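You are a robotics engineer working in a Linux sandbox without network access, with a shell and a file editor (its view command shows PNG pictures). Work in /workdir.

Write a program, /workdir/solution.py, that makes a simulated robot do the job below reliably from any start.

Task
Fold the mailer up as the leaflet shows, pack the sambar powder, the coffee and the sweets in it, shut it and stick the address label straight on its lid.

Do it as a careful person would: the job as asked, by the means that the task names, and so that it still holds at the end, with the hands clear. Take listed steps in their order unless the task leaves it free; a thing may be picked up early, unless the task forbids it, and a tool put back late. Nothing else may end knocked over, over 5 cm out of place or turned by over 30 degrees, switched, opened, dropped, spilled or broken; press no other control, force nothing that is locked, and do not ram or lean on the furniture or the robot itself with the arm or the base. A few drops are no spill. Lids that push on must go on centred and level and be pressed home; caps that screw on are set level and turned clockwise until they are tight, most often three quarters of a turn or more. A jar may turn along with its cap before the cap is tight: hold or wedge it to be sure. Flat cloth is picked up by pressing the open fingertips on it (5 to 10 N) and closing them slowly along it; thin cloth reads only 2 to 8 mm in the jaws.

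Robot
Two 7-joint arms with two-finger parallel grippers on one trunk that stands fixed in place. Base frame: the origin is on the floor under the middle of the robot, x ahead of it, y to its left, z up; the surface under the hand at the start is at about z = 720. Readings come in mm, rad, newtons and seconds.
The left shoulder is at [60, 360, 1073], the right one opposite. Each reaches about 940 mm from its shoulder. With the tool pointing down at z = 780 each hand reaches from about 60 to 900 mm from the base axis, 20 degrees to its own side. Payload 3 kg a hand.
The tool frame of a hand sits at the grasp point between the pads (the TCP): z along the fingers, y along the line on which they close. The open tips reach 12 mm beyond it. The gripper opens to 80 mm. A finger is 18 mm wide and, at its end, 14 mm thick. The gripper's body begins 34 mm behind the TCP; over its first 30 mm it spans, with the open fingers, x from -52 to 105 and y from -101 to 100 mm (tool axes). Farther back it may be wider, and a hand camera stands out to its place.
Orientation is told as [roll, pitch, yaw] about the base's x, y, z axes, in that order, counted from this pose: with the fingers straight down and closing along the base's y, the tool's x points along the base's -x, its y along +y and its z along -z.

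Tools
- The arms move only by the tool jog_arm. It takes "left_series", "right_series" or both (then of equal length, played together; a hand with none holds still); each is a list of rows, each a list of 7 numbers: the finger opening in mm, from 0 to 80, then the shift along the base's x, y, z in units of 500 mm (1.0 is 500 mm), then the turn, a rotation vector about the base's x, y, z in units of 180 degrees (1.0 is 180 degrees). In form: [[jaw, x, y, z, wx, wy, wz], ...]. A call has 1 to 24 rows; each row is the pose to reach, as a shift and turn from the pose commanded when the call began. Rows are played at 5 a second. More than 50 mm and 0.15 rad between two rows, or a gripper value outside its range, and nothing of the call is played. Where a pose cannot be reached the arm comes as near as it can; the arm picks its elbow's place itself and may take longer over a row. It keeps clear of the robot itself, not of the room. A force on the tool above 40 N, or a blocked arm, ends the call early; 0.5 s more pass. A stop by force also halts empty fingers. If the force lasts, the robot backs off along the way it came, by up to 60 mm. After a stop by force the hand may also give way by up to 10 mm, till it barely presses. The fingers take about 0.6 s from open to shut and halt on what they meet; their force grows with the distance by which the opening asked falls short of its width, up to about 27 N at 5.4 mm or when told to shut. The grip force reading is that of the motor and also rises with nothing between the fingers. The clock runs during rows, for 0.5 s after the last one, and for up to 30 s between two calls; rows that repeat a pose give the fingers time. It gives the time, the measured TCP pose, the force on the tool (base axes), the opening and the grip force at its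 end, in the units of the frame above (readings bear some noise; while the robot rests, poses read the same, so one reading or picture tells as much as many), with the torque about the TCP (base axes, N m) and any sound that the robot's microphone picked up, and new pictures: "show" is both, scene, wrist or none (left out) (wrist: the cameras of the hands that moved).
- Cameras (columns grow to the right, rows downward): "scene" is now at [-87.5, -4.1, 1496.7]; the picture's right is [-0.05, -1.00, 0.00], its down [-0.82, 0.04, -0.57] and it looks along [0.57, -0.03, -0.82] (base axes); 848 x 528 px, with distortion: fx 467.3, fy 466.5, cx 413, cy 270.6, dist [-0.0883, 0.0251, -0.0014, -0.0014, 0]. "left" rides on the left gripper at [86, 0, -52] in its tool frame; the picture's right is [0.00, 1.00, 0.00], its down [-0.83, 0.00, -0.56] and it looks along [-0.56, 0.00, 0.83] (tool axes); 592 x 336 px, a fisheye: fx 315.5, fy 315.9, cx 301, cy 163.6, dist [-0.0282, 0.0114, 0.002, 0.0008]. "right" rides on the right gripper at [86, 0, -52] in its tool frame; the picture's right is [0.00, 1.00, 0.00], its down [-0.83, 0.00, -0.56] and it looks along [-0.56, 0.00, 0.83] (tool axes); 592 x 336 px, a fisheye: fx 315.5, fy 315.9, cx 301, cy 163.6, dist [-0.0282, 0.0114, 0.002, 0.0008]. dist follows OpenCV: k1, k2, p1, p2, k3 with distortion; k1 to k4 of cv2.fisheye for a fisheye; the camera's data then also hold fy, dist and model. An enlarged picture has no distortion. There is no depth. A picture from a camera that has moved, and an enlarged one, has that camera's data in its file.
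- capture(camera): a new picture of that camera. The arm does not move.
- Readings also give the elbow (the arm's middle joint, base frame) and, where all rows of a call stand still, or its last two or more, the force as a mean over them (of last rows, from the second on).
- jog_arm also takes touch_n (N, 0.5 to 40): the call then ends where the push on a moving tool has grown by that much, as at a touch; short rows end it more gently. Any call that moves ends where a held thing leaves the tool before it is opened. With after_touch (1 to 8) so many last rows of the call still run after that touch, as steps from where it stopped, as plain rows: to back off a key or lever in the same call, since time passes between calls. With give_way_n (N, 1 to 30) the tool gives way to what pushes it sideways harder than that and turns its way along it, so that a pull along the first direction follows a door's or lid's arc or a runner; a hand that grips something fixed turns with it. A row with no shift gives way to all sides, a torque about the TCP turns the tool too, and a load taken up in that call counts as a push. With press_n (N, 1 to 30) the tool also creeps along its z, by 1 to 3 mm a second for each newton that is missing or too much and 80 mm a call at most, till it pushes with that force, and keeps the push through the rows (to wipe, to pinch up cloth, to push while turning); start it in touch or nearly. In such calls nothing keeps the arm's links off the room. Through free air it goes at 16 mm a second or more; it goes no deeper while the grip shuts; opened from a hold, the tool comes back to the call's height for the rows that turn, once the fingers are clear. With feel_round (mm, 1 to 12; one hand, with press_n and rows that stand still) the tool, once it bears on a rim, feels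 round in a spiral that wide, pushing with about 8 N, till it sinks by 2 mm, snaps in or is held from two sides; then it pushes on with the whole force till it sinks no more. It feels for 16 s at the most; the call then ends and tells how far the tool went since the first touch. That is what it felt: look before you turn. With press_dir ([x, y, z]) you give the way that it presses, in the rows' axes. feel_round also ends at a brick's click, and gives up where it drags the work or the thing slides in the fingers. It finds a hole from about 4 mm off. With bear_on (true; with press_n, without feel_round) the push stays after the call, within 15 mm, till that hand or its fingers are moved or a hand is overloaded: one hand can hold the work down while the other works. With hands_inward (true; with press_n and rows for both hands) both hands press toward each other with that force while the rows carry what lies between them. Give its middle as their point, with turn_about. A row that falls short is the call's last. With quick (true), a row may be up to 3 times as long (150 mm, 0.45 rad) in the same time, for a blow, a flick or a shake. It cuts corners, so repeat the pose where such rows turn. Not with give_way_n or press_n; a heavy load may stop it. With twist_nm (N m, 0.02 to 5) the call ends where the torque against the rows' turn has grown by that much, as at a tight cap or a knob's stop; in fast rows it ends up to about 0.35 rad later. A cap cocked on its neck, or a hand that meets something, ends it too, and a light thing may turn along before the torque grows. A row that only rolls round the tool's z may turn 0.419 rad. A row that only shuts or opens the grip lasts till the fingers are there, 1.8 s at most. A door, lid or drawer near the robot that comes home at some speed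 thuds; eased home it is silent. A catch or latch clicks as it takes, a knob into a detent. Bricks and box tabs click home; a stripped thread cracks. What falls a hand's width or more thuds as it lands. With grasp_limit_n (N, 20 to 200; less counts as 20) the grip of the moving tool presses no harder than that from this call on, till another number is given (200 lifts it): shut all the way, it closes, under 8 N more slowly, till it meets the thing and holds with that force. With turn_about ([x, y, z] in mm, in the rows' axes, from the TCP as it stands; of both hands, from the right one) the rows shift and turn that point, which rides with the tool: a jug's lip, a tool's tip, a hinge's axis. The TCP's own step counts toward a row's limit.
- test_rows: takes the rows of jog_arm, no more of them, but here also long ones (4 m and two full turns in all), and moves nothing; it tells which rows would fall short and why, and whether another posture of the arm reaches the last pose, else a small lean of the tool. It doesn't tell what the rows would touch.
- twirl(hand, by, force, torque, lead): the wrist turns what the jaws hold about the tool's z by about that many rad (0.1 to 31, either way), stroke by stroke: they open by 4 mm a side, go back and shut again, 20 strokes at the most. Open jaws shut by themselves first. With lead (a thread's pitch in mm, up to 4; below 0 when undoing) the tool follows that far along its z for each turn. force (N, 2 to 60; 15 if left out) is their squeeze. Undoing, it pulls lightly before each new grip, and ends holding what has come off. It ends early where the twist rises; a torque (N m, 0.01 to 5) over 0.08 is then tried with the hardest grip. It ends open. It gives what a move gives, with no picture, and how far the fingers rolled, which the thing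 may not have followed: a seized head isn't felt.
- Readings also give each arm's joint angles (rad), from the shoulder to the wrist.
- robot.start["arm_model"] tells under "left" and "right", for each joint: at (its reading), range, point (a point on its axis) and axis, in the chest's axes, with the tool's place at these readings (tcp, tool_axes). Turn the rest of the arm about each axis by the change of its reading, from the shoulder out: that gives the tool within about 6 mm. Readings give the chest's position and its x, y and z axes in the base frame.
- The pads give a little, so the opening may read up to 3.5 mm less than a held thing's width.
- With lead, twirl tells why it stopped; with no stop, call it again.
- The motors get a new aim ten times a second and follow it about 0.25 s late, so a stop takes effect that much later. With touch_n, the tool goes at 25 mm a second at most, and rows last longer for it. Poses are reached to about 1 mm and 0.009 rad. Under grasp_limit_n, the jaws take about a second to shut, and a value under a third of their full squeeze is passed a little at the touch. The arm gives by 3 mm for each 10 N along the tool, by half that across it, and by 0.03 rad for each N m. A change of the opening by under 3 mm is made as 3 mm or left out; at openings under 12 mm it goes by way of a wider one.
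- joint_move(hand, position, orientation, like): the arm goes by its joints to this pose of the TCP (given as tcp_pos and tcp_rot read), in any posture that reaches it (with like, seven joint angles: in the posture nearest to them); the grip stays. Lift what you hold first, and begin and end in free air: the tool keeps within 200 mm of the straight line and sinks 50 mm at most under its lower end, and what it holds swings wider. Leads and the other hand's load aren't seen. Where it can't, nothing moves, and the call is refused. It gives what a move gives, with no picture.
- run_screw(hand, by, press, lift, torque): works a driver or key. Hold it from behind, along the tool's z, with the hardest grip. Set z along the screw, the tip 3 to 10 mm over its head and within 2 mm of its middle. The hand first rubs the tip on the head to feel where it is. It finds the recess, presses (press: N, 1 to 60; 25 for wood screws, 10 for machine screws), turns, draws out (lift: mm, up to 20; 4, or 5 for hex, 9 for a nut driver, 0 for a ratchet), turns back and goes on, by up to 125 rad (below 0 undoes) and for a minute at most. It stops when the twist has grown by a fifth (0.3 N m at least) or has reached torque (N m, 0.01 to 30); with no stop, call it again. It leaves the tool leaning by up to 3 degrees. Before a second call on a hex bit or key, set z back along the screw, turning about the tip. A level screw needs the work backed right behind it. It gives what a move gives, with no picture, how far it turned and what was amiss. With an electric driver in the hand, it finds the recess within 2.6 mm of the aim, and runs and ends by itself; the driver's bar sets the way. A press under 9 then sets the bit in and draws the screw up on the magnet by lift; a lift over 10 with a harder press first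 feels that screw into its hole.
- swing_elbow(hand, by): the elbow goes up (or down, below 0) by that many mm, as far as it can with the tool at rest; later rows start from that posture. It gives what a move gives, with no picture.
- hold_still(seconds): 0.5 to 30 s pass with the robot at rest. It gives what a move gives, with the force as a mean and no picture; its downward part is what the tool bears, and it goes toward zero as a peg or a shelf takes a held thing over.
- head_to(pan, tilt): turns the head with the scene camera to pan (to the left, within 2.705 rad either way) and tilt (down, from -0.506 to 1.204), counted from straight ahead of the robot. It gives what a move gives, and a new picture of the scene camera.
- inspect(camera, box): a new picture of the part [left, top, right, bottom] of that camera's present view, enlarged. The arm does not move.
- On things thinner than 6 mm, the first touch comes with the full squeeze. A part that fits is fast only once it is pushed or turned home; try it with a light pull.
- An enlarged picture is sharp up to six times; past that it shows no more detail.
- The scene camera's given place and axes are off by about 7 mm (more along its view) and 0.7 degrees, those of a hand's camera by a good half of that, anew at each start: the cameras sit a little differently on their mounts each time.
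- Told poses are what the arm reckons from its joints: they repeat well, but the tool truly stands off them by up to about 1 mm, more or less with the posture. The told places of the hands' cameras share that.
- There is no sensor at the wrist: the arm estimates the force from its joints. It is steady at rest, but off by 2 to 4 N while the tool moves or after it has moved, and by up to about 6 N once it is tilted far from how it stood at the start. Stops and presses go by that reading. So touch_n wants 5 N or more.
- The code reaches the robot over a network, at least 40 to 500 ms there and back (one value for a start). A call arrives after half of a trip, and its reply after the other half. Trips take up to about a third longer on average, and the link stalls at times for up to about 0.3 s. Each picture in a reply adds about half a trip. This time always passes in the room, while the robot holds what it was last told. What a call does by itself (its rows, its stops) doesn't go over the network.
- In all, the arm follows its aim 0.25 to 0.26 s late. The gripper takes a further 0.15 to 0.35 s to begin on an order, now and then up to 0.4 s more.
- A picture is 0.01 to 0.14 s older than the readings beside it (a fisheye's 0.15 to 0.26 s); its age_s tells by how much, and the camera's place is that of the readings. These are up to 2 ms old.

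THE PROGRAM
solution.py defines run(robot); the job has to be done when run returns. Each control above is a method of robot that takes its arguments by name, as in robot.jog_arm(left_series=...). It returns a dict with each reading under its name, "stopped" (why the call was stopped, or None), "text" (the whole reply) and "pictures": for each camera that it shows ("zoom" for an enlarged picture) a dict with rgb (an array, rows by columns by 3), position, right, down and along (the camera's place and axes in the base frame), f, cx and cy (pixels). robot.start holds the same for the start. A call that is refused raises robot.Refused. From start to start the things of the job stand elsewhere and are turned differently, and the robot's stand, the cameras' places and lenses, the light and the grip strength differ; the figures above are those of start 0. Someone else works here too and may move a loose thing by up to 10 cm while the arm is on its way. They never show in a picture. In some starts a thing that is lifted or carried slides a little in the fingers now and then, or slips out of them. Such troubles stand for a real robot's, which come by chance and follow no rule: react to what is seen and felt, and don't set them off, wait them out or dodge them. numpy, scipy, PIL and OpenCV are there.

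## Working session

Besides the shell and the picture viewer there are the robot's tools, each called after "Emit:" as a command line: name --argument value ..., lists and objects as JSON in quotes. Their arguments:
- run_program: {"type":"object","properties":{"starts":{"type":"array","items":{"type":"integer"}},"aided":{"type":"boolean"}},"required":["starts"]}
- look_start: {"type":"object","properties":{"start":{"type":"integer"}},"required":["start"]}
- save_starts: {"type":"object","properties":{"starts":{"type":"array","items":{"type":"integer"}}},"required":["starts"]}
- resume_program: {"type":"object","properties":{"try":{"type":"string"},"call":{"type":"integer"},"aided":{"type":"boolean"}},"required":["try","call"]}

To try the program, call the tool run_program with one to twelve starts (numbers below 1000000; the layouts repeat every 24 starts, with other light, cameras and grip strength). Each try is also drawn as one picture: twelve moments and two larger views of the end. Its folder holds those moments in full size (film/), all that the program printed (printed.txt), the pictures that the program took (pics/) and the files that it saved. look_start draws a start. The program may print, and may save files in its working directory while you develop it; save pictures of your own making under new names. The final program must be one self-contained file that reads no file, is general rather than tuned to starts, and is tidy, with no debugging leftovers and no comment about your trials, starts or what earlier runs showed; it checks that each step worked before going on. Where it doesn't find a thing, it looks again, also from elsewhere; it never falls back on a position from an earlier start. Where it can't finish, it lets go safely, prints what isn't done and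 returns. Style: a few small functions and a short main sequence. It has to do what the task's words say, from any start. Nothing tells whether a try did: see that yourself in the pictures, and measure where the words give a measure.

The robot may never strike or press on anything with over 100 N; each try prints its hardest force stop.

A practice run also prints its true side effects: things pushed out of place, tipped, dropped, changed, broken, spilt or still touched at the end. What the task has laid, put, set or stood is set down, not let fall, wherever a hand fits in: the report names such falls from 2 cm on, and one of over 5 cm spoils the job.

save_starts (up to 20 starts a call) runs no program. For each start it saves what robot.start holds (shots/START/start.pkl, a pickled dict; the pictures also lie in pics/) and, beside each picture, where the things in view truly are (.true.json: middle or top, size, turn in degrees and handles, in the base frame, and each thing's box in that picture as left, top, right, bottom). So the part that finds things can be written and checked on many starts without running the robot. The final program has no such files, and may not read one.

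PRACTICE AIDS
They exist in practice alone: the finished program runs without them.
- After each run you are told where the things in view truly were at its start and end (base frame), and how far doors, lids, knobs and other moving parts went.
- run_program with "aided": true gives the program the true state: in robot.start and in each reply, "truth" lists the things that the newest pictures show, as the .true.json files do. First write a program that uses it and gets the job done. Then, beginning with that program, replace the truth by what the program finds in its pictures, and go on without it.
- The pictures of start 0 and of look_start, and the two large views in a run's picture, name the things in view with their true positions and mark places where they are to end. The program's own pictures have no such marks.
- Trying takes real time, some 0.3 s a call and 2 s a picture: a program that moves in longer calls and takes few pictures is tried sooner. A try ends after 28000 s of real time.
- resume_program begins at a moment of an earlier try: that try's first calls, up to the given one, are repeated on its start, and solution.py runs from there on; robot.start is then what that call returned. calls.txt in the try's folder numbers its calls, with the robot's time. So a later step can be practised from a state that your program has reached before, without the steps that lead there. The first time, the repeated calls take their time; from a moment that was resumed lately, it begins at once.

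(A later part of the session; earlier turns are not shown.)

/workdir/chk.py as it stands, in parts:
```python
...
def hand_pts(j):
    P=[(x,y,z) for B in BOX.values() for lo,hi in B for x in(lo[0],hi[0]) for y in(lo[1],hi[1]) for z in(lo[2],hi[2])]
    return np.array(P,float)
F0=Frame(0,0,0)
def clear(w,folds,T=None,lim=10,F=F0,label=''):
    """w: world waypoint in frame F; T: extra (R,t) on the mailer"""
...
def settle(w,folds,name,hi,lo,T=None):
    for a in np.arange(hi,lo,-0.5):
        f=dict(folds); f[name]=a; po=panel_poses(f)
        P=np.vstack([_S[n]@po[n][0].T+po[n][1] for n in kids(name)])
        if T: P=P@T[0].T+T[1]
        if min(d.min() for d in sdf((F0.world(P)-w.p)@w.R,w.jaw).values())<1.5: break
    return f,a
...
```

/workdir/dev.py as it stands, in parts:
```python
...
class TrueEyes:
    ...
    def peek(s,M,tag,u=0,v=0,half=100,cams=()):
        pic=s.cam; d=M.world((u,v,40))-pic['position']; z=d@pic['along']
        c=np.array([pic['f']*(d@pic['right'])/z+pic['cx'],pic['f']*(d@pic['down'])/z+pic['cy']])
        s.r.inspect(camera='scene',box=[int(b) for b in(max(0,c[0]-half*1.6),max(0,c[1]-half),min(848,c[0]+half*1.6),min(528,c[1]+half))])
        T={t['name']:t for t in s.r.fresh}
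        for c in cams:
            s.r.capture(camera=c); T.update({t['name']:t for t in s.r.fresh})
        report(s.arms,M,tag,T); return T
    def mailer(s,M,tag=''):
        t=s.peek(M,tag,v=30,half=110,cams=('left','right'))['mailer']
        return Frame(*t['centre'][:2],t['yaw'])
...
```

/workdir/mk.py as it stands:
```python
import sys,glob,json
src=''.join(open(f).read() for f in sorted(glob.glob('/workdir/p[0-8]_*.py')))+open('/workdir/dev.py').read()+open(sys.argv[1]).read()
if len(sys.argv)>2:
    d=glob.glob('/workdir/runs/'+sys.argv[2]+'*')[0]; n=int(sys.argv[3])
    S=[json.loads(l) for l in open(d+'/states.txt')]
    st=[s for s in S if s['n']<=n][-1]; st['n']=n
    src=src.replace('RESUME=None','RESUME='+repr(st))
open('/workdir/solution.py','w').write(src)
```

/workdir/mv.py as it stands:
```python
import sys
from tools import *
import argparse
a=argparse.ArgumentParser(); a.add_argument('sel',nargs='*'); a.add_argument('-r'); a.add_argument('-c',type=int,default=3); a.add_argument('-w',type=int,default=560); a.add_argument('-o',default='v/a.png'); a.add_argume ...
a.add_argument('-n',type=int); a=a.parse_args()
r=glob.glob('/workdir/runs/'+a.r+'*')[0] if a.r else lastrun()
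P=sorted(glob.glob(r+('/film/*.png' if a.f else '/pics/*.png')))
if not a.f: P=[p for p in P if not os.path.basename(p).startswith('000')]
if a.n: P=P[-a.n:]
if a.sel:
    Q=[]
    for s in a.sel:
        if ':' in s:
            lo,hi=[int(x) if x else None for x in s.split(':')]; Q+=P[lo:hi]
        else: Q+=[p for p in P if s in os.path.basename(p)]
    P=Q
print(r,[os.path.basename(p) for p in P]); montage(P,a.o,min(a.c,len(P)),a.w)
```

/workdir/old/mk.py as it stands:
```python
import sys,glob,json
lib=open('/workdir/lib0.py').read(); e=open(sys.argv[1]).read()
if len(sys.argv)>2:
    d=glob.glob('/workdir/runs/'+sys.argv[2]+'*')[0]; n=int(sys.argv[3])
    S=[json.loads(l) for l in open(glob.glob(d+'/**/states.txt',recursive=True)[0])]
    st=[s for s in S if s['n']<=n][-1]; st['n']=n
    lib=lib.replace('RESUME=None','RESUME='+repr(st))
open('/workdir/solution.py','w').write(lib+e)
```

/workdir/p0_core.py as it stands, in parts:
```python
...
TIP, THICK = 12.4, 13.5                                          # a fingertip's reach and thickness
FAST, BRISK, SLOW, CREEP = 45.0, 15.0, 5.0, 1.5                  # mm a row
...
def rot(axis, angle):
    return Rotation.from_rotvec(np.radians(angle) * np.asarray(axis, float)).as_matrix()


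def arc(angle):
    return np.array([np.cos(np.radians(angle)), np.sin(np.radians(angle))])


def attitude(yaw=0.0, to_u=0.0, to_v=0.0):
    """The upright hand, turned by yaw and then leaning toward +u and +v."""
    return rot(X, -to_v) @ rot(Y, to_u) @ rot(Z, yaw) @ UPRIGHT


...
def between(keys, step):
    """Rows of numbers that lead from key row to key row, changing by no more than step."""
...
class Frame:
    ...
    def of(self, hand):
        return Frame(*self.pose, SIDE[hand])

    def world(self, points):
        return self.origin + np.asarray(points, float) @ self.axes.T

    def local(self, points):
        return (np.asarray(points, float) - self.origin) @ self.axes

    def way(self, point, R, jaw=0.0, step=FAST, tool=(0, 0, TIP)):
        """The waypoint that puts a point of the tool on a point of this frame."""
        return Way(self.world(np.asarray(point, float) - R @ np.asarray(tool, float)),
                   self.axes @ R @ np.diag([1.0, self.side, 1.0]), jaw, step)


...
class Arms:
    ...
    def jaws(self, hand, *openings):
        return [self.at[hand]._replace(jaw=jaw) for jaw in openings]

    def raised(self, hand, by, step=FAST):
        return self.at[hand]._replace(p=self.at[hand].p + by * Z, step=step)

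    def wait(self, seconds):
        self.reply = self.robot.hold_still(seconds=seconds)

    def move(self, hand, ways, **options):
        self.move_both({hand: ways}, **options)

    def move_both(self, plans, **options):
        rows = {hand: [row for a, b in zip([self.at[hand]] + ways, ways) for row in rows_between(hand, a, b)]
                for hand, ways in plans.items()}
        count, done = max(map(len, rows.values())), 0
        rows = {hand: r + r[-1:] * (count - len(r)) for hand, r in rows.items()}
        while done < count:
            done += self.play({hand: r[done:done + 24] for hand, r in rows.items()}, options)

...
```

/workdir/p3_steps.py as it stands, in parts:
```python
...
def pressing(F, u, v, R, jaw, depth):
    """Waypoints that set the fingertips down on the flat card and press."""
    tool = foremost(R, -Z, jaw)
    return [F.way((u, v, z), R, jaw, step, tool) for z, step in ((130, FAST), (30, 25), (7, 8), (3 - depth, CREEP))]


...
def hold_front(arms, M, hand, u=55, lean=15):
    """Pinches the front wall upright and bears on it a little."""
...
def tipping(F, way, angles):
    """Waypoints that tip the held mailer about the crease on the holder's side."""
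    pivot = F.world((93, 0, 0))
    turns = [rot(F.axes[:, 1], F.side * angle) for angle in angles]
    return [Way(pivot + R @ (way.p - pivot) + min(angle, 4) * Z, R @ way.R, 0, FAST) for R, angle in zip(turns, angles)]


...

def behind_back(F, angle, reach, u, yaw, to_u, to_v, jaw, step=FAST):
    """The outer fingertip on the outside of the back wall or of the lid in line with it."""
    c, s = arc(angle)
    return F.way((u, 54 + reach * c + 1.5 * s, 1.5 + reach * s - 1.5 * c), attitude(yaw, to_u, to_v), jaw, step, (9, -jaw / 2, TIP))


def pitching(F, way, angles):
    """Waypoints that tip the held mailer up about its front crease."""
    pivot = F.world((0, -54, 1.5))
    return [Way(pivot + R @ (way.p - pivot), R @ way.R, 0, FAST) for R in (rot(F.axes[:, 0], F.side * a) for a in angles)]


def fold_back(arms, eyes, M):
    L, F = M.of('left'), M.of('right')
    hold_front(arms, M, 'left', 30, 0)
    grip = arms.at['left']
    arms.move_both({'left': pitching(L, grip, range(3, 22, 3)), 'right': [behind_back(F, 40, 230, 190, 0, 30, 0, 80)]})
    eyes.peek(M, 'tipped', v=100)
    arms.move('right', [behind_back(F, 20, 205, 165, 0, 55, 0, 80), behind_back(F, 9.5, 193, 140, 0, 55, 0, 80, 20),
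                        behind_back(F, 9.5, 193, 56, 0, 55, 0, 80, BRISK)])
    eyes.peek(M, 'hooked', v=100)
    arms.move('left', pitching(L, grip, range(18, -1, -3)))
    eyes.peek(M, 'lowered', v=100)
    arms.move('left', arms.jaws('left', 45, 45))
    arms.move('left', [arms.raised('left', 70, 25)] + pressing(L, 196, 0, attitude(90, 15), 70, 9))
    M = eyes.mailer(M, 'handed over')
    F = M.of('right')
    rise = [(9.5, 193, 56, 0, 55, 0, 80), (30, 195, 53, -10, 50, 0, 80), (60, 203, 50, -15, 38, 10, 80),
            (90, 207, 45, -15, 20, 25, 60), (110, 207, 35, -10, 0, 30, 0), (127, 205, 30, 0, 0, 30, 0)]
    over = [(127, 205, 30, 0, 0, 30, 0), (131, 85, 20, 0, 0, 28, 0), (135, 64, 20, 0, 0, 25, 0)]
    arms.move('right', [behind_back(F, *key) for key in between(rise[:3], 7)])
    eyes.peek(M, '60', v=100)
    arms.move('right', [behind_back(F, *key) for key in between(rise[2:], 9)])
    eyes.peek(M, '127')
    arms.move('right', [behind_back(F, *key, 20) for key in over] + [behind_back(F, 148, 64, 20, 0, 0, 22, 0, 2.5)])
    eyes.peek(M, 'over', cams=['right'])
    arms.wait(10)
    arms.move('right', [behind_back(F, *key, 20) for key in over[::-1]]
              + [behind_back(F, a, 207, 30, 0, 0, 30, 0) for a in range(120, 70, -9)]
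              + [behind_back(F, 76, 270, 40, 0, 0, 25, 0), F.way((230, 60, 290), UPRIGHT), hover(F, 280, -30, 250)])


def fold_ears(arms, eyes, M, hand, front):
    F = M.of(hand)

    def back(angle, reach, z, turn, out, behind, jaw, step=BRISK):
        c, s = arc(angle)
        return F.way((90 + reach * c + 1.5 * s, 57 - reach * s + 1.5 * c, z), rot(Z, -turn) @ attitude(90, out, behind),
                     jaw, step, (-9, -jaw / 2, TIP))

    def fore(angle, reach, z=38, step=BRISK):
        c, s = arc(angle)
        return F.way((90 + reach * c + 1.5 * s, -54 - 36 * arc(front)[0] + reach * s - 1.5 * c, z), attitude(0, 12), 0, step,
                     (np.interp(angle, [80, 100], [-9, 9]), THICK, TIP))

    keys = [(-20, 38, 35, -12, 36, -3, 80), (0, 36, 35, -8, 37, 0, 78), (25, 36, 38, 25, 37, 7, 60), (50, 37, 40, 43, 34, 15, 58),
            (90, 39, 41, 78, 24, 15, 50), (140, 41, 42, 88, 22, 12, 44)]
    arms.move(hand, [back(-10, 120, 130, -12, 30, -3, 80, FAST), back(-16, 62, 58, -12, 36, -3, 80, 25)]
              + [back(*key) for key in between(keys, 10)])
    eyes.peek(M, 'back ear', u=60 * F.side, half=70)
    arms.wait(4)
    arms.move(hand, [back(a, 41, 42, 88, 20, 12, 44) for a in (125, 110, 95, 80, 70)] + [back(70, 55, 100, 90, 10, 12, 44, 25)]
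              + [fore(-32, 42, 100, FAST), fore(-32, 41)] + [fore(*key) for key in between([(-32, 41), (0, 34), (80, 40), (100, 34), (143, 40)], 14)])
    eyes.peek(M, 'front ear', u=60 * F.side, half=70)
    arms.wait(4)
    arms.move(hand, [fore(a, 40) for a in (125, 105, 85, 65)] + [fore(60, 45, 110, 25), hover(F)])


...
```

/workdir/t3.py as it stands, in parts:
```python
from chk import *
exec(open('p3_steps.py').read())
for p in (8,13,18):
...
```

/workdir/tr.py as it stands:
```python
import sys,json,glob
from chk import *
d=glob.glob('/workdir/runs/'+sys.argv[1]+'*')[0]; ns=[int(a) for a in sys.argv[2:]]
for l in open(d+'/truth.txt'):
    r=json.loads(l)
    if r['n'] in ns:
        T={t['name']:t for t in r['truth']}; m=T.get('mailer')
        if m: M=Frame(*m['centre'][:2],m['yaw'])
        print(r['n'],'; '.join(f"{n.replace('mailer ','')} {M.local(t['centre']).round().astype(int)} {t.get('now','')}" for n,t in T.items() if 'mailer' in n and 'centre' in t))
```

Emit:
resume_program --try "046_start5" --call 18 --aided true

```text
start 5: the program ran to its end; ended at 112 s after 38 calls; force stops 0; side effects: parcel left inner is still touched; picture: runs/047_start5/film.png
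truly, at the start (base frame, mm): mailer middle [489.0, -22.0, 721.0], turned -83.0 degrees; sambar powder middle [494.0, 397.0, 738.0], turned -135.0 degrees; mailer inside top [493.0, -22.0, 723.0], turned -83.0 degrees; coffee middle [558.0, 342.0, 738.0], turned -131.0 degrees; sweets middle [623.0, 287.0, 738.0], turned -127.0 degrees; address label middle [505.0, -467.0, 795.0], turned -46.0 degrees; mailer left inner wall middle [464.0, 179.0, 721.0], turned to 0.0 degrees (shut 90.0, open 0.0); mailer left wall top middle [468.0, 142.0, 721.0], turned to 0.0 degrees (shut 90.0, open 0.0); parcel goods board middle [558.0, 342.0, 724.0], turned -131.0 degrees; mailer left outer wall middle [473.0, 105.0, 721.0], turned to -0.0 degrees (shut 90.0, open 0.0); mailer left front ear middle [389.0, 80.0, 721.0], turned to -0.0 degrees (shut 90.0, open 0.0); mailer left back ear middle [561.0, 102.0, 721.0], turned to 0.0 degrees (shut 90.0, open 0.0); mailer right lid wing middle [677.0, -107.0, 721.0], turned to 0.0 degrees (shut 90.0, open 0.0); mailer right back ear middle [590.0, -124.0, 721.0], turned to 0.0 degrees (shut 90.0, open 0.0); mailer right inner wall middle [515.0, -224.0, 721.0], turned to 0.0 degrees (shut 90.0, open 0.0); mailer right wall top middle [510.0, -187.0, 721.0], turned to 0.0 degrees (shut 90.0, open 0.0)
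truly, at the end (base frame, mm): mailer middle [475.0, -23.0, 722.0], turned -96.0 degrees; sambar powder middle [494.0, 397.0, 738.0], turned -135.0 degrees; mailer inside top [479.0, -24.0, 723.0], turned -96.0 degrees; address label middle [505.0, -467.0, 795.0], turned -46.0 degrees; mailer left inner wall middle [498.0, 179.0, 721.0], turned to 0.3 degrees (shut 90.0, open 0.0); mailer left wall top middle [494.0, 142.0, 721.0], turned to -0.3 degrees (shut 90.0, open 0.0); mailer left outer wall middle [490.0, 104.0, 722.0], turned to -0.0 degrees (shut 90.0, open 0.0); mailer left front ear middle [428.0, 97.0, 754.0], turned to 0.0 degrees (shut 90.0, open 0.0); mailer left back ear middle [575.0, 80.0, 722.0], turned to 0.0 degrees (shut 90.0, open 0.0); parcel goods board middle [558.0, 342.0, 724.0], turned -131.0 degrees; mailer left lid wing middle [661.0, 64.0, 722.0], turned to 0.0 degrees (shut 90.0, open 0.0); mailer front wall middle [415.0, -16.0, 755.0], turned to 78.6 degrees (shut 90.0, open 0.0); mailer back wall middle [563.0, -33.0, 722.0], turned to -0.0 degrees (shut 90.0, open 0.0); mailer lid middle [650.0, -43.0, 722.0], turned to 0.0 degrees (shut 90.0, open 0.0); mailer right inner wall middle [453.0, -225.0, 722.0], turned to -0.0 degrees (shut 90.0, open 0.0); mailer right front ear middle [402.0, -130.0, 754.0], turned to 0.0 degrees (shut 90.0, open 0.0)
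truly, parts that move: mailer left inner wall turns from 90 (shut) to 0 (open) degrees: 0 at the start, 0 to 0.3 on the way, 0.3 at the end; mailer left wall top turns from 90 (shut) to 0 (open) degrees: 0 at the start, -0.3 to 0.1 on the way, -0.3 at the end; mailer left outer wall turns from 90 (shut) to 0 (open) degrees: -0 at the start, -0 to 0.1 on the way, -0 at the end; mailer left front ear turns from 90 (shut) to 0 (open) degrees: -0 at the start, -0 to -0 on the way, 0 at the end; mailer left back ear turns from 90 (shut) to 0 (open) degrees: 0 at the start, 0 to 0 on the way, 0 at the end; mailer right lid wing turns from 90 (shut) to 0 (open) degrees: 0 at the start, 0 to 0 on the way, 0 at the end; mailer right back ear turns from 90 (shut) to 0 (open) degrees: 0 at the start, 0 to 0 on the way, 0 at the end; mailer right inner wall turns from 90 (shut) to 0 (open) degrees: 0 at the start, 0 to 0 on the way, -0 at the end
```

```bash
cd /workdir && ./lg; python3 mv.py zoom -w 400 -c 4 | tail -1
```

```text
== 047_start5
[22] start t=33 |l F(1 5 15) g59.8 |r F(1 1 -0) g0.0 | FW=29 M(477 -23 721 -97)
[30] FRONT t=57 |l F(-0 0 -2) g0.0 |r F(-0 -2 1) g0.0 |  M(476 -23 722 -96)
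[34] tipped t=67 |l F(1 1 8) g2.7 q5=-1.3 q6=0.0 |r F(0 2 0) g79.9 | FW=69 M(476 -22 722 -96)
[36] hooked t=71 |l F(-1 -0 11) g2.7 q5=-1.3 q6=-0.0 |r F(1 1 0) g79.9 | FW=68 M(476 -23 722 -96)
[38] lowered t=73 |l F(2 1 6) g2.7 |r F(1 1 -1) g79.9 | FW=90 M(476 -23 722 -96)
[43] handed over t=81 |l F(0 -6 24) g69.5 |r F(-1 1 1) g79.9 |  M(475 -23 722 -96)
[45] 60 t=85 |l F(0 -6 24) g69.5 |r F(1 0 -1) g79.9 | FW=79 M(475 -23 722 -96)
[47] 127 t=89 |l F(0 -6 25) g69.5 |r F(2 -1 1) g0.0 | FW=79 M(475 -23 722 -96)
[50] over t=93 |l F(-0 -6 24) g69.5 |r F(2 0 -1) g0.0 | FW=79 M(475 -23 722 -96)
[56] BACK t=111 |l F(0 -6 24) g69.5 |r F(1 0 -0) g0.0 | FW=79 M(475 -23 722 -96)
/workdir/runs/047_start5 ['025_zoom.png', '036_zoom.png', '043_zoom.png', '046_zoom.png', '048_zoom.png', '053_zoom.png', '057_zoom.png', '060_zoom.png', '062_zoom.png', '069_zoom.png']
```

View /workdir/v/a.png

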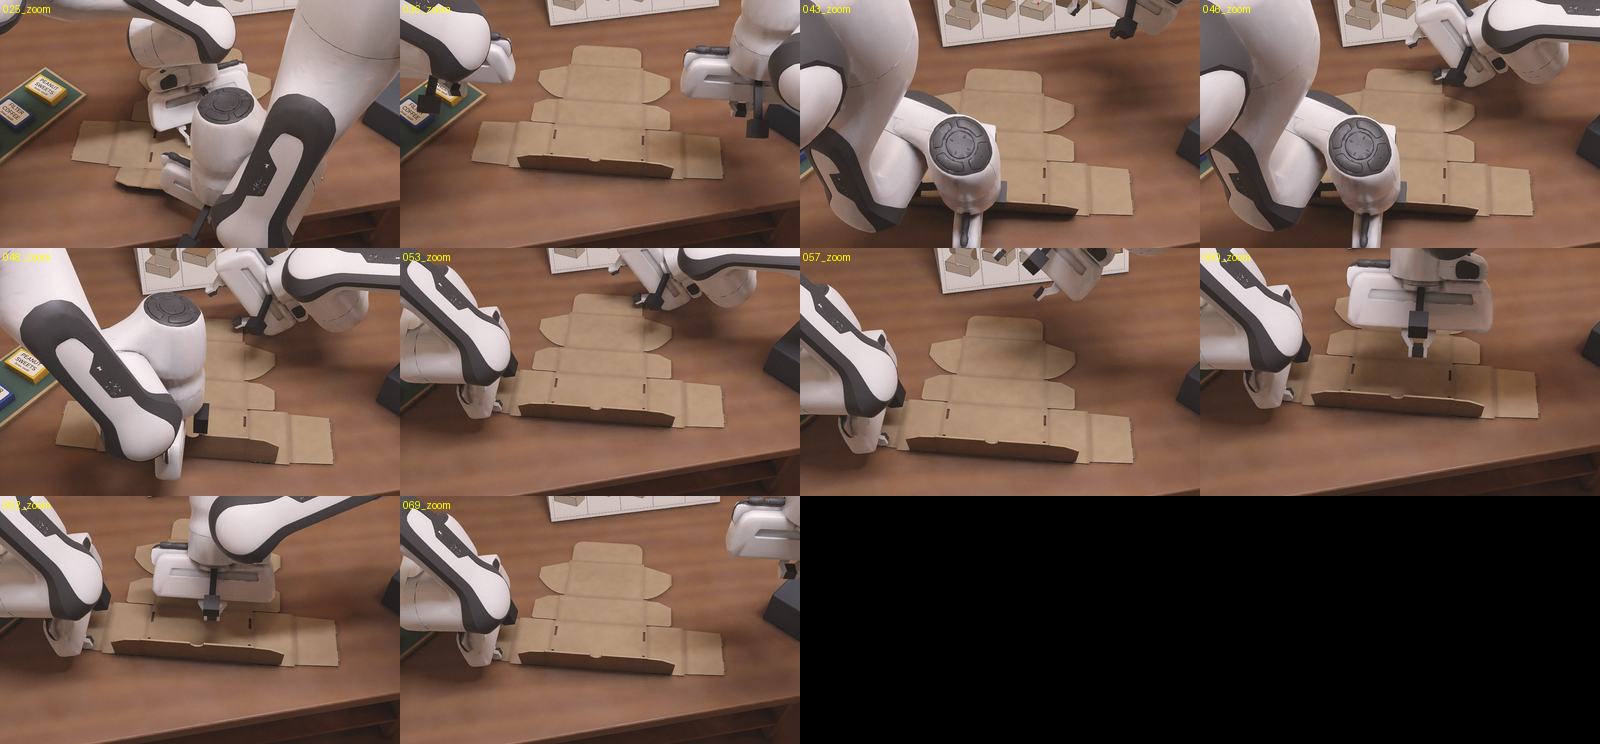

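```bash
cd /workdir && python3 - <<'E'
s=open('p3_steps.py').read()
a=s.index('def pitching'); b=s.index('def fold_back')
s=s[:a]+s[b:]
s=s.replace("pitching(L, grip, range(3, 22, 3))","tipping(L, grip, range(3, 16, 3))").replace("pitching(L, grip, range(18, -1, -3))","tipping(L, grip, (12, 9, 6, 4, 2, 1, 0))")
s=s.replace("pivot = F.world((93, 0, 0))","pivot = F.world((165, 0, 0))").replace("about the crease on the holder's side","onto the flap on the holder's side")
s=s.replace("hold_front(arms, M, 'left', 30, 0)","hold_front(arms, M, 'left', 30, 5)")
open('p3_steps.py','w').write(s)
E
cat > m2.py <<'E'
def main(arms,eyes,M):
    fold_back(arms,eyes,M); M=eyes.mailer(M,'BACK')
E
python3 mk.py m2.py 047 30 && python3 fake.py 2>&1 | tail -1
```

```text
(no output)
```

Emit:
resume_program --try "047_start5" --call 30 --aided true

```text
start 5: the program ran to its end; ended at 112 s after 27 calls; force stops 0; side effects: parcel left inner is still touched; picture: runs/048_start5/film.png
truly, at the start (base frame, mm): mailer middle [489.0, -22.0, 721.0], turned -83.0 degrees; sambar powder middle [494.0, 397.0, 738.0], turned -135.0 degrees; mailer inside top [493.0, -22.0, 723.0], turned -83.0 degrees; coffee middle [558.0, 342.0, 738.0], turned -131.0 degrees; sweets middle [623.0, 287.0, 738.0], turned -127.0 degrees; address label middle [505.0, -467.0, 795.0], turned -46.0 degrees; mailer left inner wall middle [464.0, 179.0, 721.0], turned to 0.0 degrees (shut 90.0, open 0.0); mailer left wall top middle [468.0, 142.0, 721.0], turned to 0.0 degrees (shut 90.0, open 0.0); parcel goods board middle [558.0, 342.0, 724.0], turned -131.0 degrees; mailer left outer wall middle [473.0, 105.0, 721.0], turned to -0.0 degrees (shut 90.0, open 0.0); mailer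 left front ear middle [389.0, 80.0, 721.0], turned to -0.0 degrees (shut 90.0, open 0.0); mailer left back ear middle [561.0, 102.0, 721.0], turned to 0.0 degrees (shut 90.0, open 0.0); mailer right lid wing middle [677.0, -107.0, 721.0], turned to 0.0 degrees (shut 90.0, open 0.0); mailer right back ear middle [590.0, -124.0, 721.0], turned to 0.0 degrees (shut 90.0, open 0.0); mailer right inner wall middle [515.0, -224.0, 721.0], turned to 0.0 degrees (shut 90.0, open 0.0); mailer right wall top middle [510.0, -187.0, 721.0], turned to 0.0 degrees (shut 90.0, open 0.0)
truly, at the end (base frame, mm): mailer middle [471.0, -23.0, 722.0], turned -97.0 degrees; sambar powder middle [494.0, 397.0, 738.0], turned -135.0 degrees; mailer inside top [475.0, -23.0, 723.0], turned -97.0 degrees; address label middle [505.0, -467.0, 795.0], turned -46.0 degrees; mailer left inner wall middle [496.0, 179.0, 721.0], turned to 0.3 degrees (shut 90.0, open 0.0); mailer left wall top middle [492.0, 142.0, 721.0], turned to 0.0 degrees (shut 90.0, open 0.0); mailer left outer wall middle [487.0, 104.0, 722.0], turned to -0.4 degrees (shut 90.0, open 0.0); mailer left back ear middle [546.0, 82.0, 754.0], turned to -9.2 degrees (shut 90.0, open 0.0); mailer left front ear middle [425.0, 98.0, 754.0], turned to 0.0 degrees (shut 90.0, open 0.0); mailer left lid wing middle [548.0, 76.0, 843.0], turned to 0.3 degrees (shut 90.0, open 0.0); parcel goods board middle [558.0, 342.0, 724.0], turned -131.0 degrees; mailer back wall middle [528.0, -30.0, 756.0], turned to 84.7 degrees (shut 90.0, open 0.0); mailer front wall middle [411.0, -15.0, 755.0], turned to 78.3 degrees (shut 90.0, open 0.0); mailer lid middle [535.0, -31.0, 843.0], turned to 1.4 degrees (shut 90.0, open 0.0); mailer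 right lid wing middle [521.0, -138.0, 842.0], turned to 0.0 degrees (shut 90.0, open 0.0); mailer right inner wall middle [446.0, -224.0, 722.0], turned to 0.2 degrees (shut 90.0, open 0.0)
truly, parts that move: mailer left inner wall turns from 90 (shut) to 0 (open) degrees: 0 at the start, 0 to 5.7 on the way, 0.3 at the end; mailer left wall top turns from 90 (shut) to 0 (open) degrees: 0 at the start, -0.3 to 6.4 on the way, 0 at the end; mailer left outer wall turns from 90 (shut) to 0 (open) degrees: -0 at the start, -0.4 to 2.7 on the way, -0.4 at the end; mailer left front ear turns from 90 (shut) to 0 (open) degrees: -0 at the start, -0 to 0.1 on the way, 0 at the end; mailer left back ear turns from 90 (shut) to 0 (open) degrees: 0 at the start, -21.3 to 1.4 on the way, -9.2 at the end; mailer right lid wing turns from 90 (shut) to 0 (open) degrees: 0 at the start, 0 to 0 on the way, 0 at the end; mailer right back ear turns from 90 (shut) to 0 (open) degrees: 0 at the start, -21.3 to 0 on the way, -21.3 at the end; mailer right inner wall turns from 90 (shut) to 0 (open) degrees: 0 at the start, 0 to 0.2 on the way, 0.2 at the end
```

```bash
cd /workdir && ./lg; python3 mv.py zoom -w 400 -c 4 | tail -1
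```

```text
== 048_start5
[35] tipped t=67 |l F(1 1 -1) g2.7 |r F(0 1 -0) g79.9 | FW=88 LIW=6 LOW=3 LWT=6 M(475 -18 763 -96 tilt 15)
[37] hooked t=71 |l F(-1 1 -1) g2.7 |r F(1 1 -1) g79.9 | FW=88 LOW=3 LWT=6 M(475 -18 763 -96 tilt 15)
[39] lowered t=74 |l F(-1 1 9) g2.7 |r F(1 0 -2) g80.1 | BW=2 FW=96 M(475 -23 727 -96 tilt 6)
[44] handed over t=82 |l F(-1 -5 22) g69.5 |r F(1 1 -0) g80.1 | BW=3 LIW=2 LOW=2 LWT=2 lid=2 M(473 -22 738 -97 tilt 7)
[46] 60 t=85 |l F(1 -4 21) g69.5 |r F(2 5 -0) g80.1 | LIW=3 LOW=2 LWT=4 lid=11 tuck=-5 M(472 -21 746 -97 tilt 10)
[48] 127 t=89 |l F(-0 -4 21) g69.5 |r F(1 1 2) g0.0 | FW=78 lid=7 tuck=-36 M(471 -23 722 -97)
[51] over t=93 |l F(-0 -4 22) g69.5 |r F(1 9 9) g0.0 | BW=143 FW=78 LBE=-12 RBE=-12 lid=6 tuck=-116 M(471 -23 721 -97)
[57] BACK t=111 |l F(-0 -4 22) g69.5 |r F(-0 -0 0) g0.0 | BW=85 FW=78 LBE=-9 M(471 -23 722 -97)
/workdir/runs/048_start5 ['046_zoom.png', '049_zoom.png', '051_zoom.png', '056_zoom.png', '060_zoom.png', '063_zoom.png', '065_zoom.png', '072_zoom.png']
```

View /workdir/v/a.png

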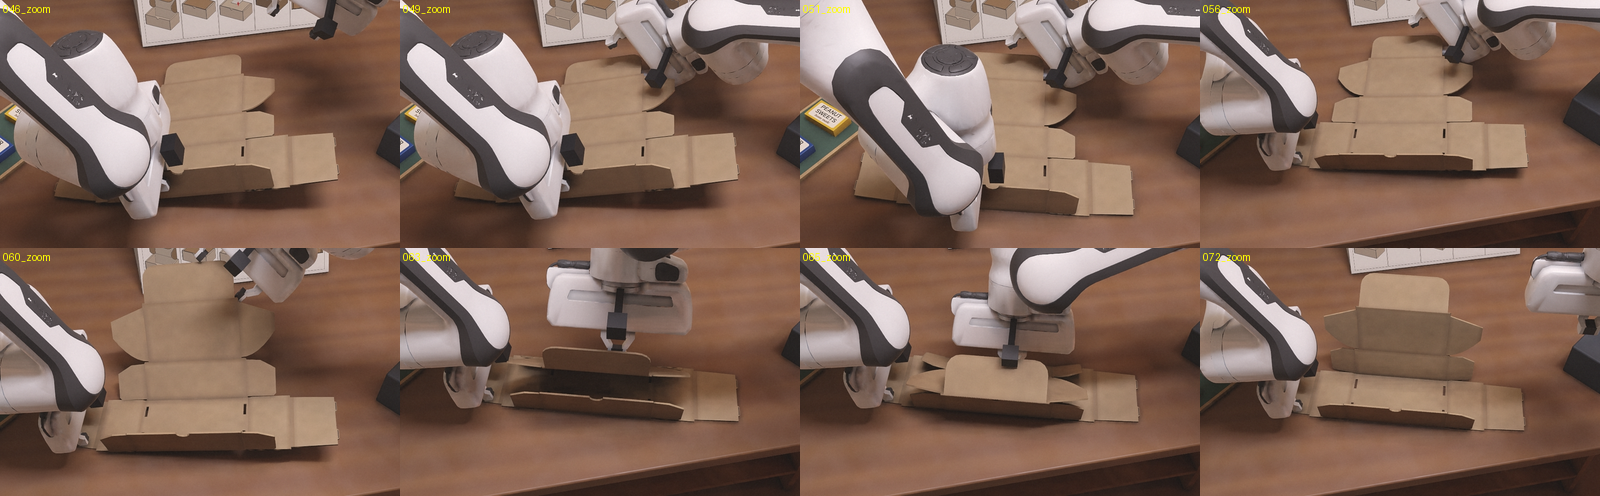

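```bash
cd /workdir && python3 mv.py 063_zoom 065_zoom 066 072_zoom -w 700 -c 2 | tail -1; python3 tr.py 048 46 48 50 55 56 57| tail
```

```text
/workdir/runs/048_start5 ['063_zoom.png', '065_zoom.png', '066_right.png', '072_zoom.png']
46 mailer [ 0  0 26] ; left inner wall [-201   -1    1] 3.2; left wall top [-164    0    2] 3.9; tuck flap [-27 174 188] -4.9; left outer wall [-127    0    6] 2.5; left front ear [-117  -61   39] 0.0; left back ear [-116   75   31] 1.4; right lid wing [ 90 128 138] 0.0; lid [-16 128 120] 10.7; left lid wing [-122  127  102] 1.3
48 mailer [0 0 2] ; left inner wall [-204    0    1] 0.3; left wall top [-166    1    1] -0.2; tuck flap [ -1 -68 160] -35.8; left outer wall [-128    0    2] -0.0; left back ear [-114   34   28] -1.4; lid [  0 -25  93] 6.7; left front ear [-114  -60   34] 0.0; left lid wing [-108  -25   92] 0.3; right lid wing [107 -25  93] 0.0; front wall [ -1 -61  35] 78.4
50 mailer [0 0 1] ; left inner wall [-204    0    1] 0.3; left wall top [-166    1    1] -0.3; back wall [ 0 26 23] 142.6; left outer wall [-128    0    2] 0.0; lid [  0 -45  71] 6.2; left back ear [-114   30   25] -10.9; front wall [ -1 -61  35] 78.4; left front ear [-114  -60   34] 0.0; right back ear [113  30  25] -10.9; tuck flap [  0 -64 115] -115.5
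55 mailer [0 0 2] ; left inner wall [-204    0    1] 0.3; left wall top [-166    1    1] 0.0; left outer wall [-128    0    2] -0.4; left back ear [-113   62   34] -9.2; left front ear [-114  -60   34] 0.0; left lid wing [-108   64  123] 0.3; back wall [ 0 57 36] 84.7; front wall [ -1 -61  35] 78.3; lid [  0  64 123] 1.4
56 mailer [0 0 2] ; left inner wall [-204    0    1] 0.3; left wall top [-166    1    1] 0.0; left outer wall [-128    0    2] -0.4; left back ear [-113   62   34] -9.2; left front ear [-114  -60   34] 0.0; left lid wing [-108   64  123] 0.3; back wall [ 0 57 36] 84.7; front wall [ -1 -61  35] 78.3; lid [  0  64 123] 1.4
57 mailer [0 0 2] ; left inner wall [-204    0    1] 0.3; left wall top [-166    1    1] 0.0; left outer wall [-128    0    2] -0.4; left back ear [-113   62   34] -9.2; left front ear [-114  -60   34] 0.0; left lid wing [-108   64  123] 0.3; back wall [ 0 57 36] 84.7; front wall [ -1 -61  35] 78.3; lid [  0  64 123] 1.4
```

View /workdir/v/a.png

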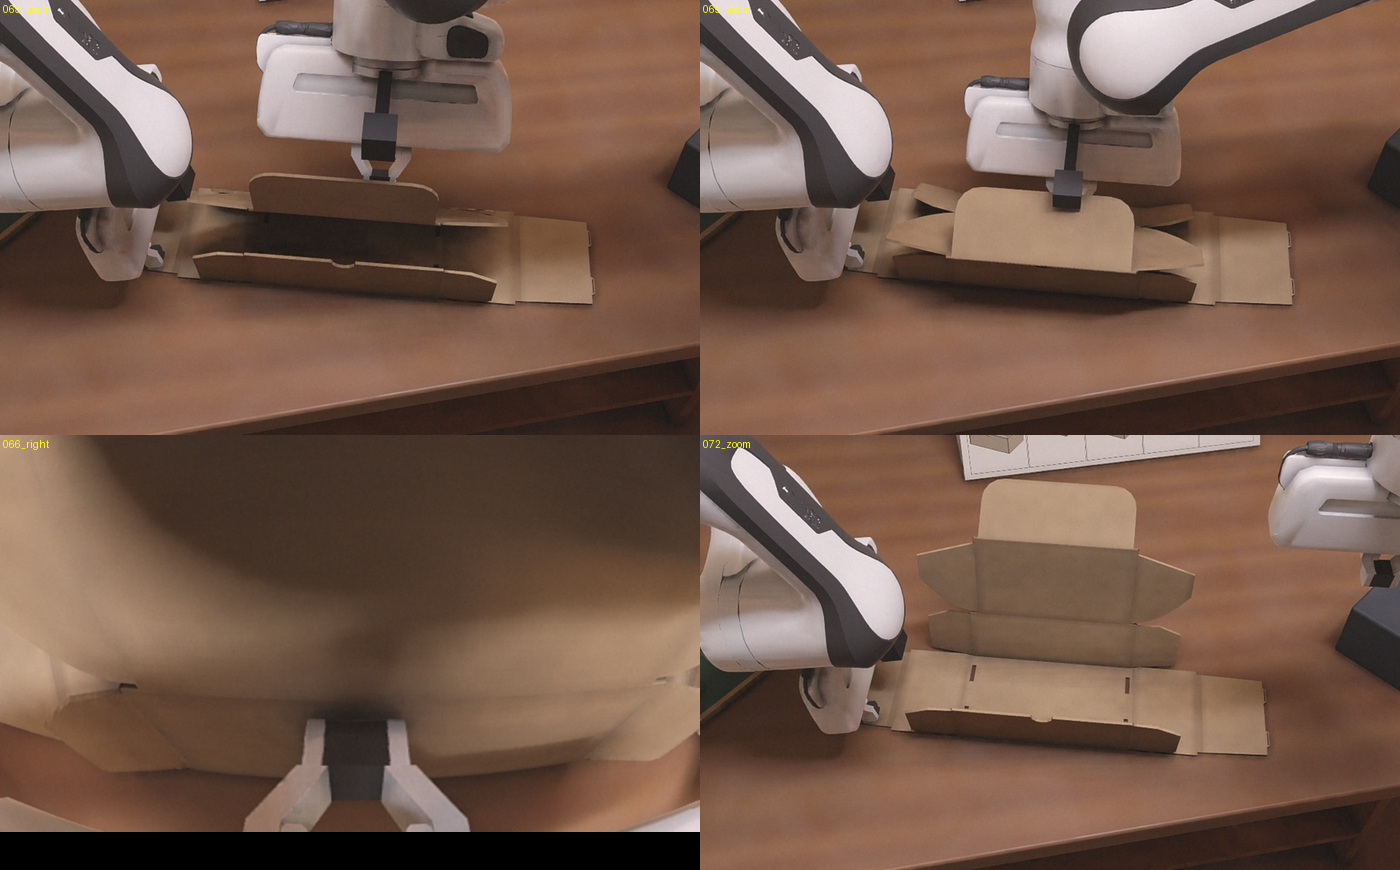

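```bash
cd /workdir && python3 - <<'E'
s=open('p3_steps.py').read()
a=s.index('def behind_back'); b=s.index('def fold_ears')
s=s[:a]+'''def behind_back(angle, reach, u):
    """A point on the outside of the back wall or of the lid in line with it."""
    c, s = arc(angle)
    return np.array([u, 54 + reach * c + 1.5 * s, 1.5 + reach * s - 1.5 * c])


def raise_back(arms, eyes, M):
    """Tips the blank to get a finger under the tuck flap, and swings lid and back wall up by it."""
    L, F = M.of('left'), M.of('right')

    def fork(angle, reach, u, follow, swing, lean, tilt, step=FAST):
        roll, pivot = rot(Y, -tilt), np.array([-140, 0, 0])
        R = roll @ rot(X, follow) @ rot(Z, swing) @ attitude(0, lean)
        return F.way(pivot + roll @ (behind_back(angle, reach, u) - pivot), R, 80, step, (0, -40, TIP))

    hold_front(arms, M, 'left', 30, 5)
    grip = arms.at['left']
    arms.move_both({'left': tipping(L, grip, range(3, 16, 3)), 'right': [fork(40, 230, 190, 0, 0, 30, 0)]})
    eyes.peek(M, 'tipped', v=100)
    arms.move('right', [fork(20, 210, 165, 0, 0, 55, 0), fork(9, 202, 140, 0, 0, 55, 0, 20), fork(9, 202, 54, 0, 0, 55, 0, BRISK)])
    arms.move('left', tipping(L, grip, (12, 9, 6, 4, 2, 1)))
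    arms.move('left', arms.jaws('left', 45, 45))
    arms.move('left', [arms.raised('left', 70, 25)] + pressing(L, 196, 0, attitude(90, 15), 70, 9))
    eyes.peek(M, 'handed over', v=100)
    keys = [(9, 202, 54, 0, 0, 55, 0), (15, 204, 54, 8, 8, 64, 8), (40, 210, 53, 36, 32, 78, 9), (65, 211, 48, 62, 58, 88, 6),
            (85, 211, 40, 80, 72, 90, 2), (100, 210, 35, 80, 75, 90, 0), (118, 208, 35, 80, 75, 90, 0)]
    for a, b in zip(keys, keys[1:]):
        arms.move('right', [fork(*key) for key in between([a, b], 7)])
        eyes.peek(M, f'{b[0]}', v=100, cams=['left'])
    arms.wait(3)
    arms.move('right', [fork(a, 210, 35, 80, 75, 90, 0) for a in range(110, 50, -8)] + [fork(56, 265, 35, 70, 75, 90, 0, 25)])


def crease_back(arms, eyes, M):
    F = M.of('right')

    def at(angle, reach, lean, step=FAST):
        return F.way(behind_back(angle, reach, 15), attitude(90, 5, lean), 0, step, (0, THICK, TIP))

    arms.move('right', arms.jaws('right', 40, 0) + [at(55, 262, 25), at(53, 210, 25, 20)] + [at(a, 206, 25 + (a - 55) / 7) for a in range(55, 128, 8)]
              + [at(130, 85, 35, 20), at(134, 64, 32, 10), at(148, 64, 26, 2.5)])
    eyes.peek(M, 'over', cams=['left'])
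    arms.wait(10)
    arms.move('right', [at(134, 64, 32, 10), at(130, 85, 35, 20)] + [at(a, 206, 25 + (a - 55) / 7, 30) for a in range(124, 70, -8)]
              + [at(74, 280, 20), F.way((230, 60, 290), attitude(90)), F.way((280, 0, 250), attitude(90))])


'''+s[b:]
open('p3_steps.py','w').write(s)
E
cat > m2.py <<'E'
def main(arms,eyes,M):
    raise_back(arms,eyes,M); M=eyes.mailer(M,'raised')
    crease_back(arms,eyes,M); M=eyes.mailer(M,'BACK')
E
cat > t3.py <<'E'
from chk import *
exec(open('p3_steps.py').read())
F=F0
def fork(angle, reach, u, follow, swing, lean, tilt, step=FAST):
        roll, pivot = rot(Y, -tilt), np.array([-140, 0, 0])
        R = roll @ rot(X, follow) @ rot(Z, swing) @ attitude(0, lean)
        return F.way(pivot + roll @ (behind_back(angle, reach, u) - pivot), R, 80, step, (0, -40, TIP))
keys = [(9, 202, 54, 0, 0, 55, 0), (15, 204, 54, 8, 8, 64, 8), (40, 210, 53, 36, 32, 78, 9), (65, 211, 48, 62, 58, 88, 6),
            (85, 211, 40, 80, 72, 90, 2), (100, 210, 35, 80, 75, 90, 0), (118, 208, 35, 80, 75, 90, 0)]
for k in between(keys,15):
    w=fork(*k[:6],0); f,a=settle(w,{'front':84},'back',k[0]+6,k[0]-10)
    clear(w,f,label=f'{k.round()} -> {a:.0f} vmax {(F0.local(np.vstack([hand_pts(80),[0,0,-290]])@w.R.T+w.p)[:,1]).max():.0f}')
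def at(angle, reach, lean, step=FAST):
        return F.way(behind_back(angle, reach, 15), attitude(90, 5, lean), 0, step, (0, THICK, TIP))
for k in [(63,206,26),(127,206,35),(130,85,35),(134,64,32),(143,64,27)]: clear(at(*k),{'front':80,'back':k[0]},label=str(k),lim=20)
E
python3 t3.py | tail -40; python3 mk.py m2.py 047 30 && python3 fake.py 2>&1 | tail -2
```

```text
[  9. 202.  54.   0.   0.  55.   0.] -> 14 vmax 306 zmin 8 umax(z<80) 181 | fout-tuck -1
[ 15. 204.  54.   8.   8.  64.   8.] -> 18 vmax 304 zmin 17 umax(z<80) 185 | fout-tuck -1
[ 28. 207.  54.  22.  20.  71.   8.] -> 30 vmax 313 zmin 57 umax(z<80) 147 | fout-tuck -1
[ 40. 210.  53.  36.  32.  78.   9.] -> 41 vmax 311 zmin 102 umax(z<80) 0 | fout-tuck -1
[ 52. 210.  50.  49.  45.  83.   8.] -> 53 vmax 288 zmin 149 umax(z<80) 0 | fout-tuck -0
[ 65. 211.  48.  62.  58.  88.   6.] -> 65 vmax 248 zmin 191 umax(z<80) 0 | fout-tuck -0
[ 75. 211.  44.  71.  65.  89.   4.] -> 75 vmax 204 zmin 218 umax(z<80) 0 | fout-tuck -0
[ 85. 211.  40.  80.  72.  90.   2.] -> 85 vmax 154 zmin 238 umax(z<80) 0 | fout-tuck -0
[100. 210.  35.  80.  75.  90.   0.] -> 100 vmax 99 zmin 237 umax(z<80) 0 | fout-tuck -1
[109. 209.  35.  80.  75.  90.   0.] -> 109 vmax 68 zmin 228 umax(z<80) 0 | fout-tuck -0
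[118. 208.  35.  80.  75.  90.   0.] -> 118 vmax 38 zmin 214 umax(z<80) 0 | fout-tuck -1
(63, 206, 26) zmin 174 umax(z<80) 0 | fin-tuck -10, palm-tuck 12, fout-tuck 13
(127, 206, 35) zmin 138 umax(z<80) 0 | fin-tuck -1, fout-tuck 4, fout-lid 12, fin-lid 19
(130, 85, 35) zmin 38 umax(z<80) 52 | fin-lid -0, fout-lid 3, fout-back 4, fin-back 4
(134, 64, 32) zmin 26 umax(z<80) 128 | fin-back -1, fout-back 3, fin-lid 3, fout-lid 17
(143, 64, 27) zmin 29 umax(z<80) 128 | fin-back -1, fout-back 2, fin-lid 3, fout-lid 16
[71] BACK t=63 |l F(0 0 0) g70.0 |r F(0 0 0) g2.7 |  M(489 -22 721 -83)
```

Emit:
resume_program --try "047_start5" --call 30 --aided true

```text
start 5: the program ran to its end; ended at 104 s after 37 calls; force stops 0; side effects: parcel left inner is still touched; picture: runs/049_start5/film.png
truly, at the start (base frame, mm): mailer middle [489.0, -22.0, 721.0], turned -83.0 degrees; sambar powder middle [494.0, 397.0, 738.0], turned -135.0 degrees; mailer inside top [493.0, -22.0, 723.0], turned -83.0 degrees; coffee middle [558.0, 342.0, 738.0], turned -131.0 degrees; sweets middle [623.0, 287.0, 738.0], turned -127.0 degrees; address label middle [505.0, -467.0, 795.0], turned -46.0 degrees; mailer left inner wall middle [464.0, 179.0, 721.0], turned to 0.0 degrees (shut 90.0, open 0.0); mailer left wall top middle [468.0, 142.0, 721.0], turned to 0.0 degrees (shut 90.0, open 0.0); parcel goods board middle [558.0, 342.0, 724.0], turned -131.0 degrees; mailer left outer wall middle [473.0, 105.0, 721.0], turned to -0.0 degrees (shut 90.0, open 0.0); mailer left front ear middle [389.0, 80.0, 721.0], turned to -0.0 degrees (shut 90.0, open 0.0); mailer left back ear middle [561.0, 102.0, 721.0], turned to 0.0 degrees (shut 90.0, open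 0.0); mailer right lid wing middle [677.0, -107.0, 721.0], turned to 0.0 degrees (shut 90.0, open 0.0); mailer right back ear middle [590.0, -124.0, 721.0], turned to 0.0 degrees (shut 90.0, open 0.0); mailer right inner wall middle [515.0, -224.0, 721.0], turned to 0.0 degrees (shut 90.0, open 0.0); mailer right wall top middle [510.0, -187.0, 721.0], turned to 0.0 degrees (shut 90.0, open 0.0)
truly, at the end (base frame, mm): mailer middle [472.0, -22.0, 722.0], turned -96.0 degrees; sambar powder middle [494.0, 397.0, 738.0], turned -135.0 degrees; mailer inside top [476.0, -22.0, 723.0], turned -96.0 degrees; address label middle [505.0, -467.0, 795.0], turned -46.0 degrees; mailer left inner wall middle [495.0, 180.0, 721.0], turned to 0.3 degrees (shut 90.0, open 0.0); mailer left wall top middle [490.0, 143.0, 721.0], turned to -0.3 degrees (shut 90.0, open 0.0); mailer left outer wall middle [486.0, 106.0, 722.0], turned to 0.0 degrees (shut 90.0, open 0.0); mailer left front ear middle [424.0, 98.0, 754.0], turned to 0.0 degrees (shut 90.0, open 0.0); mailer left back ear middle [571.0, 82.0, 722.0], turned to 1.3 degrees (shut 90.0, open 0.0); parcel goods board middle [558.0, 342.0, 724.0], turned -131.0 degrees; mailer left lid wing middle [658.0, 66.0, 722.0], turned to 1.3 degrees (shut 90.0, open 0.0); mailer front wall middle [411.0, -15.0, 755.0], turned to 78.1 degrees (shut 90.0, open 0.0); mailer back wall middle [560.0, -31.0, 721.0], turned to 0.0 degrees (shut 90.0, open 0.0); mailer tuck flap middle [729.0, -50.0, 722.0], turned to 0.4 degrees (shut 90.0, open 0.0); mailer lid middle [646.0, -41.0, 722.0], turned to 0.0 degrees (shut 90.0, open 0.0); mailer right lid wing middle [634.0, -148.0, 722.0], turned to 0.1 degrees (shut 90.0, open 0.0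)
truly, parts that move: mailer left inner wall turns from 90 (shut) to 0 (open) degrees: 0 at the start, 0 to 6.8 on the way, 0.3 at the end; mailer left wall top turns from 90 (shut) to 0 (open) degrees: 0 at the start, -0.3 to 6.7 on the way, -0.3 at the end; mailer left outer wall turns from 90 (shut) to 0 (open) degrees: -0 at the start, -0.1 to 2.7 on the way, 0 at the end; mailer left front ear turns from 90 (shut) to 0 (open) degrees: -0 at the start, -0 to 0.1 on the way, 0 at the end; mailer left back ear turns from 90 (shut) to 0 (open) degrees: 0 at the start, 0 to 1.4 on the way, 1.3 at the end; mailer right lid wing turns from 90 (shut) to 0 (open) degrees: 0 at the start, 0 to 0.1 on the way, 0.1 at the end; mailer right back ear turns from 90 (shut) to 0 (open) degrees: 0 at the start, 0 to 0 on the way, 0 at the end; mailer right inner wall turns from 90 (shut) to 0 (open) degrees: 0 at the start, 0 to 0 on the way, -0 at the end
```

```bash
cd /workdir && ./lg; python3 mv.py zoom -w 400 -c 4 | tail -1
```

```text
== 049_start5
[35] tipped t=68 |l F(0 1 -1) g2.7 |r F(0 1 -1) g79.9 | FW=88 LIW=6 LOW=3 LWT=6 M(474 -17 763 -96 tilt 15)
[40] handed over t=80 |l F(-0 -5 24) g69.5 |r F(-1 -1 -0) g80.1 | BW=4 LIW=2 LOW=2 LWT=2 lid=2 M(472 -20 738 -96 tilt 7)
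[43] 15 t=82 |l F(-0 -5 24) g69.5 |r F(0 2 -2) g80.1 | BW=5 LIW=7 LOW=2 LWT=7 lid=4 M(473 -15 764 -96 tilt 16)
[46] 40 t=85 |l F(-0 -5 24) g69.5 |r F(1 1 -2) g79.9 | FW=78 M(472 -22 722 -96)
[49] 65 t=87 |l F(0 -5 24) g69.5 |r F(1 2 -1) g79.9 | FW=78 M(472 -22 722 -96)
[52] 85 t=89 |l F(0 -4 23) g69.5 |r F(-0 2 -0) g79.9 | FW=78 M(472 -22 722 -96)
[55] 100 t=91 |l F(-0 -5 24) g69.5 |r F(1 -0 -0) g79.9 | FW=78 M(472 -22 722 -96)
[58] 118 t=93 |l F(-0 -5 24) g69.5 |r F(1 -0 0) g79.9 | FW=78 M(472 -22 722 -96)
[63] raised t=100 |l F(-0 -5 23) g69.5 |r F(1 -1 -1) g79.9 | FW=78 M(472 -22 722 -96)
  [64] || right SHORT: row 4 (row 4: joint 1 at its end (1 is at the shoulder); short by 5.0 mm and 0.017 rad)
TROUBLE a pose is out of reach
[67] end t=104 |l F(-0 -5 24) g69.5 |r F(1 2 0) g0.0 | FW=78 M(472 -22 722 -96)
/workdir/runs/049_start5 ['047_zoom.png', '054_zoom.png', '056_zoom.png', '060_zoom.png', '063_zoom.png', '066_zoom.png', '070_zoom.png', '073_zoom.png', '078_zoom.png', '083_zoom.png']
```

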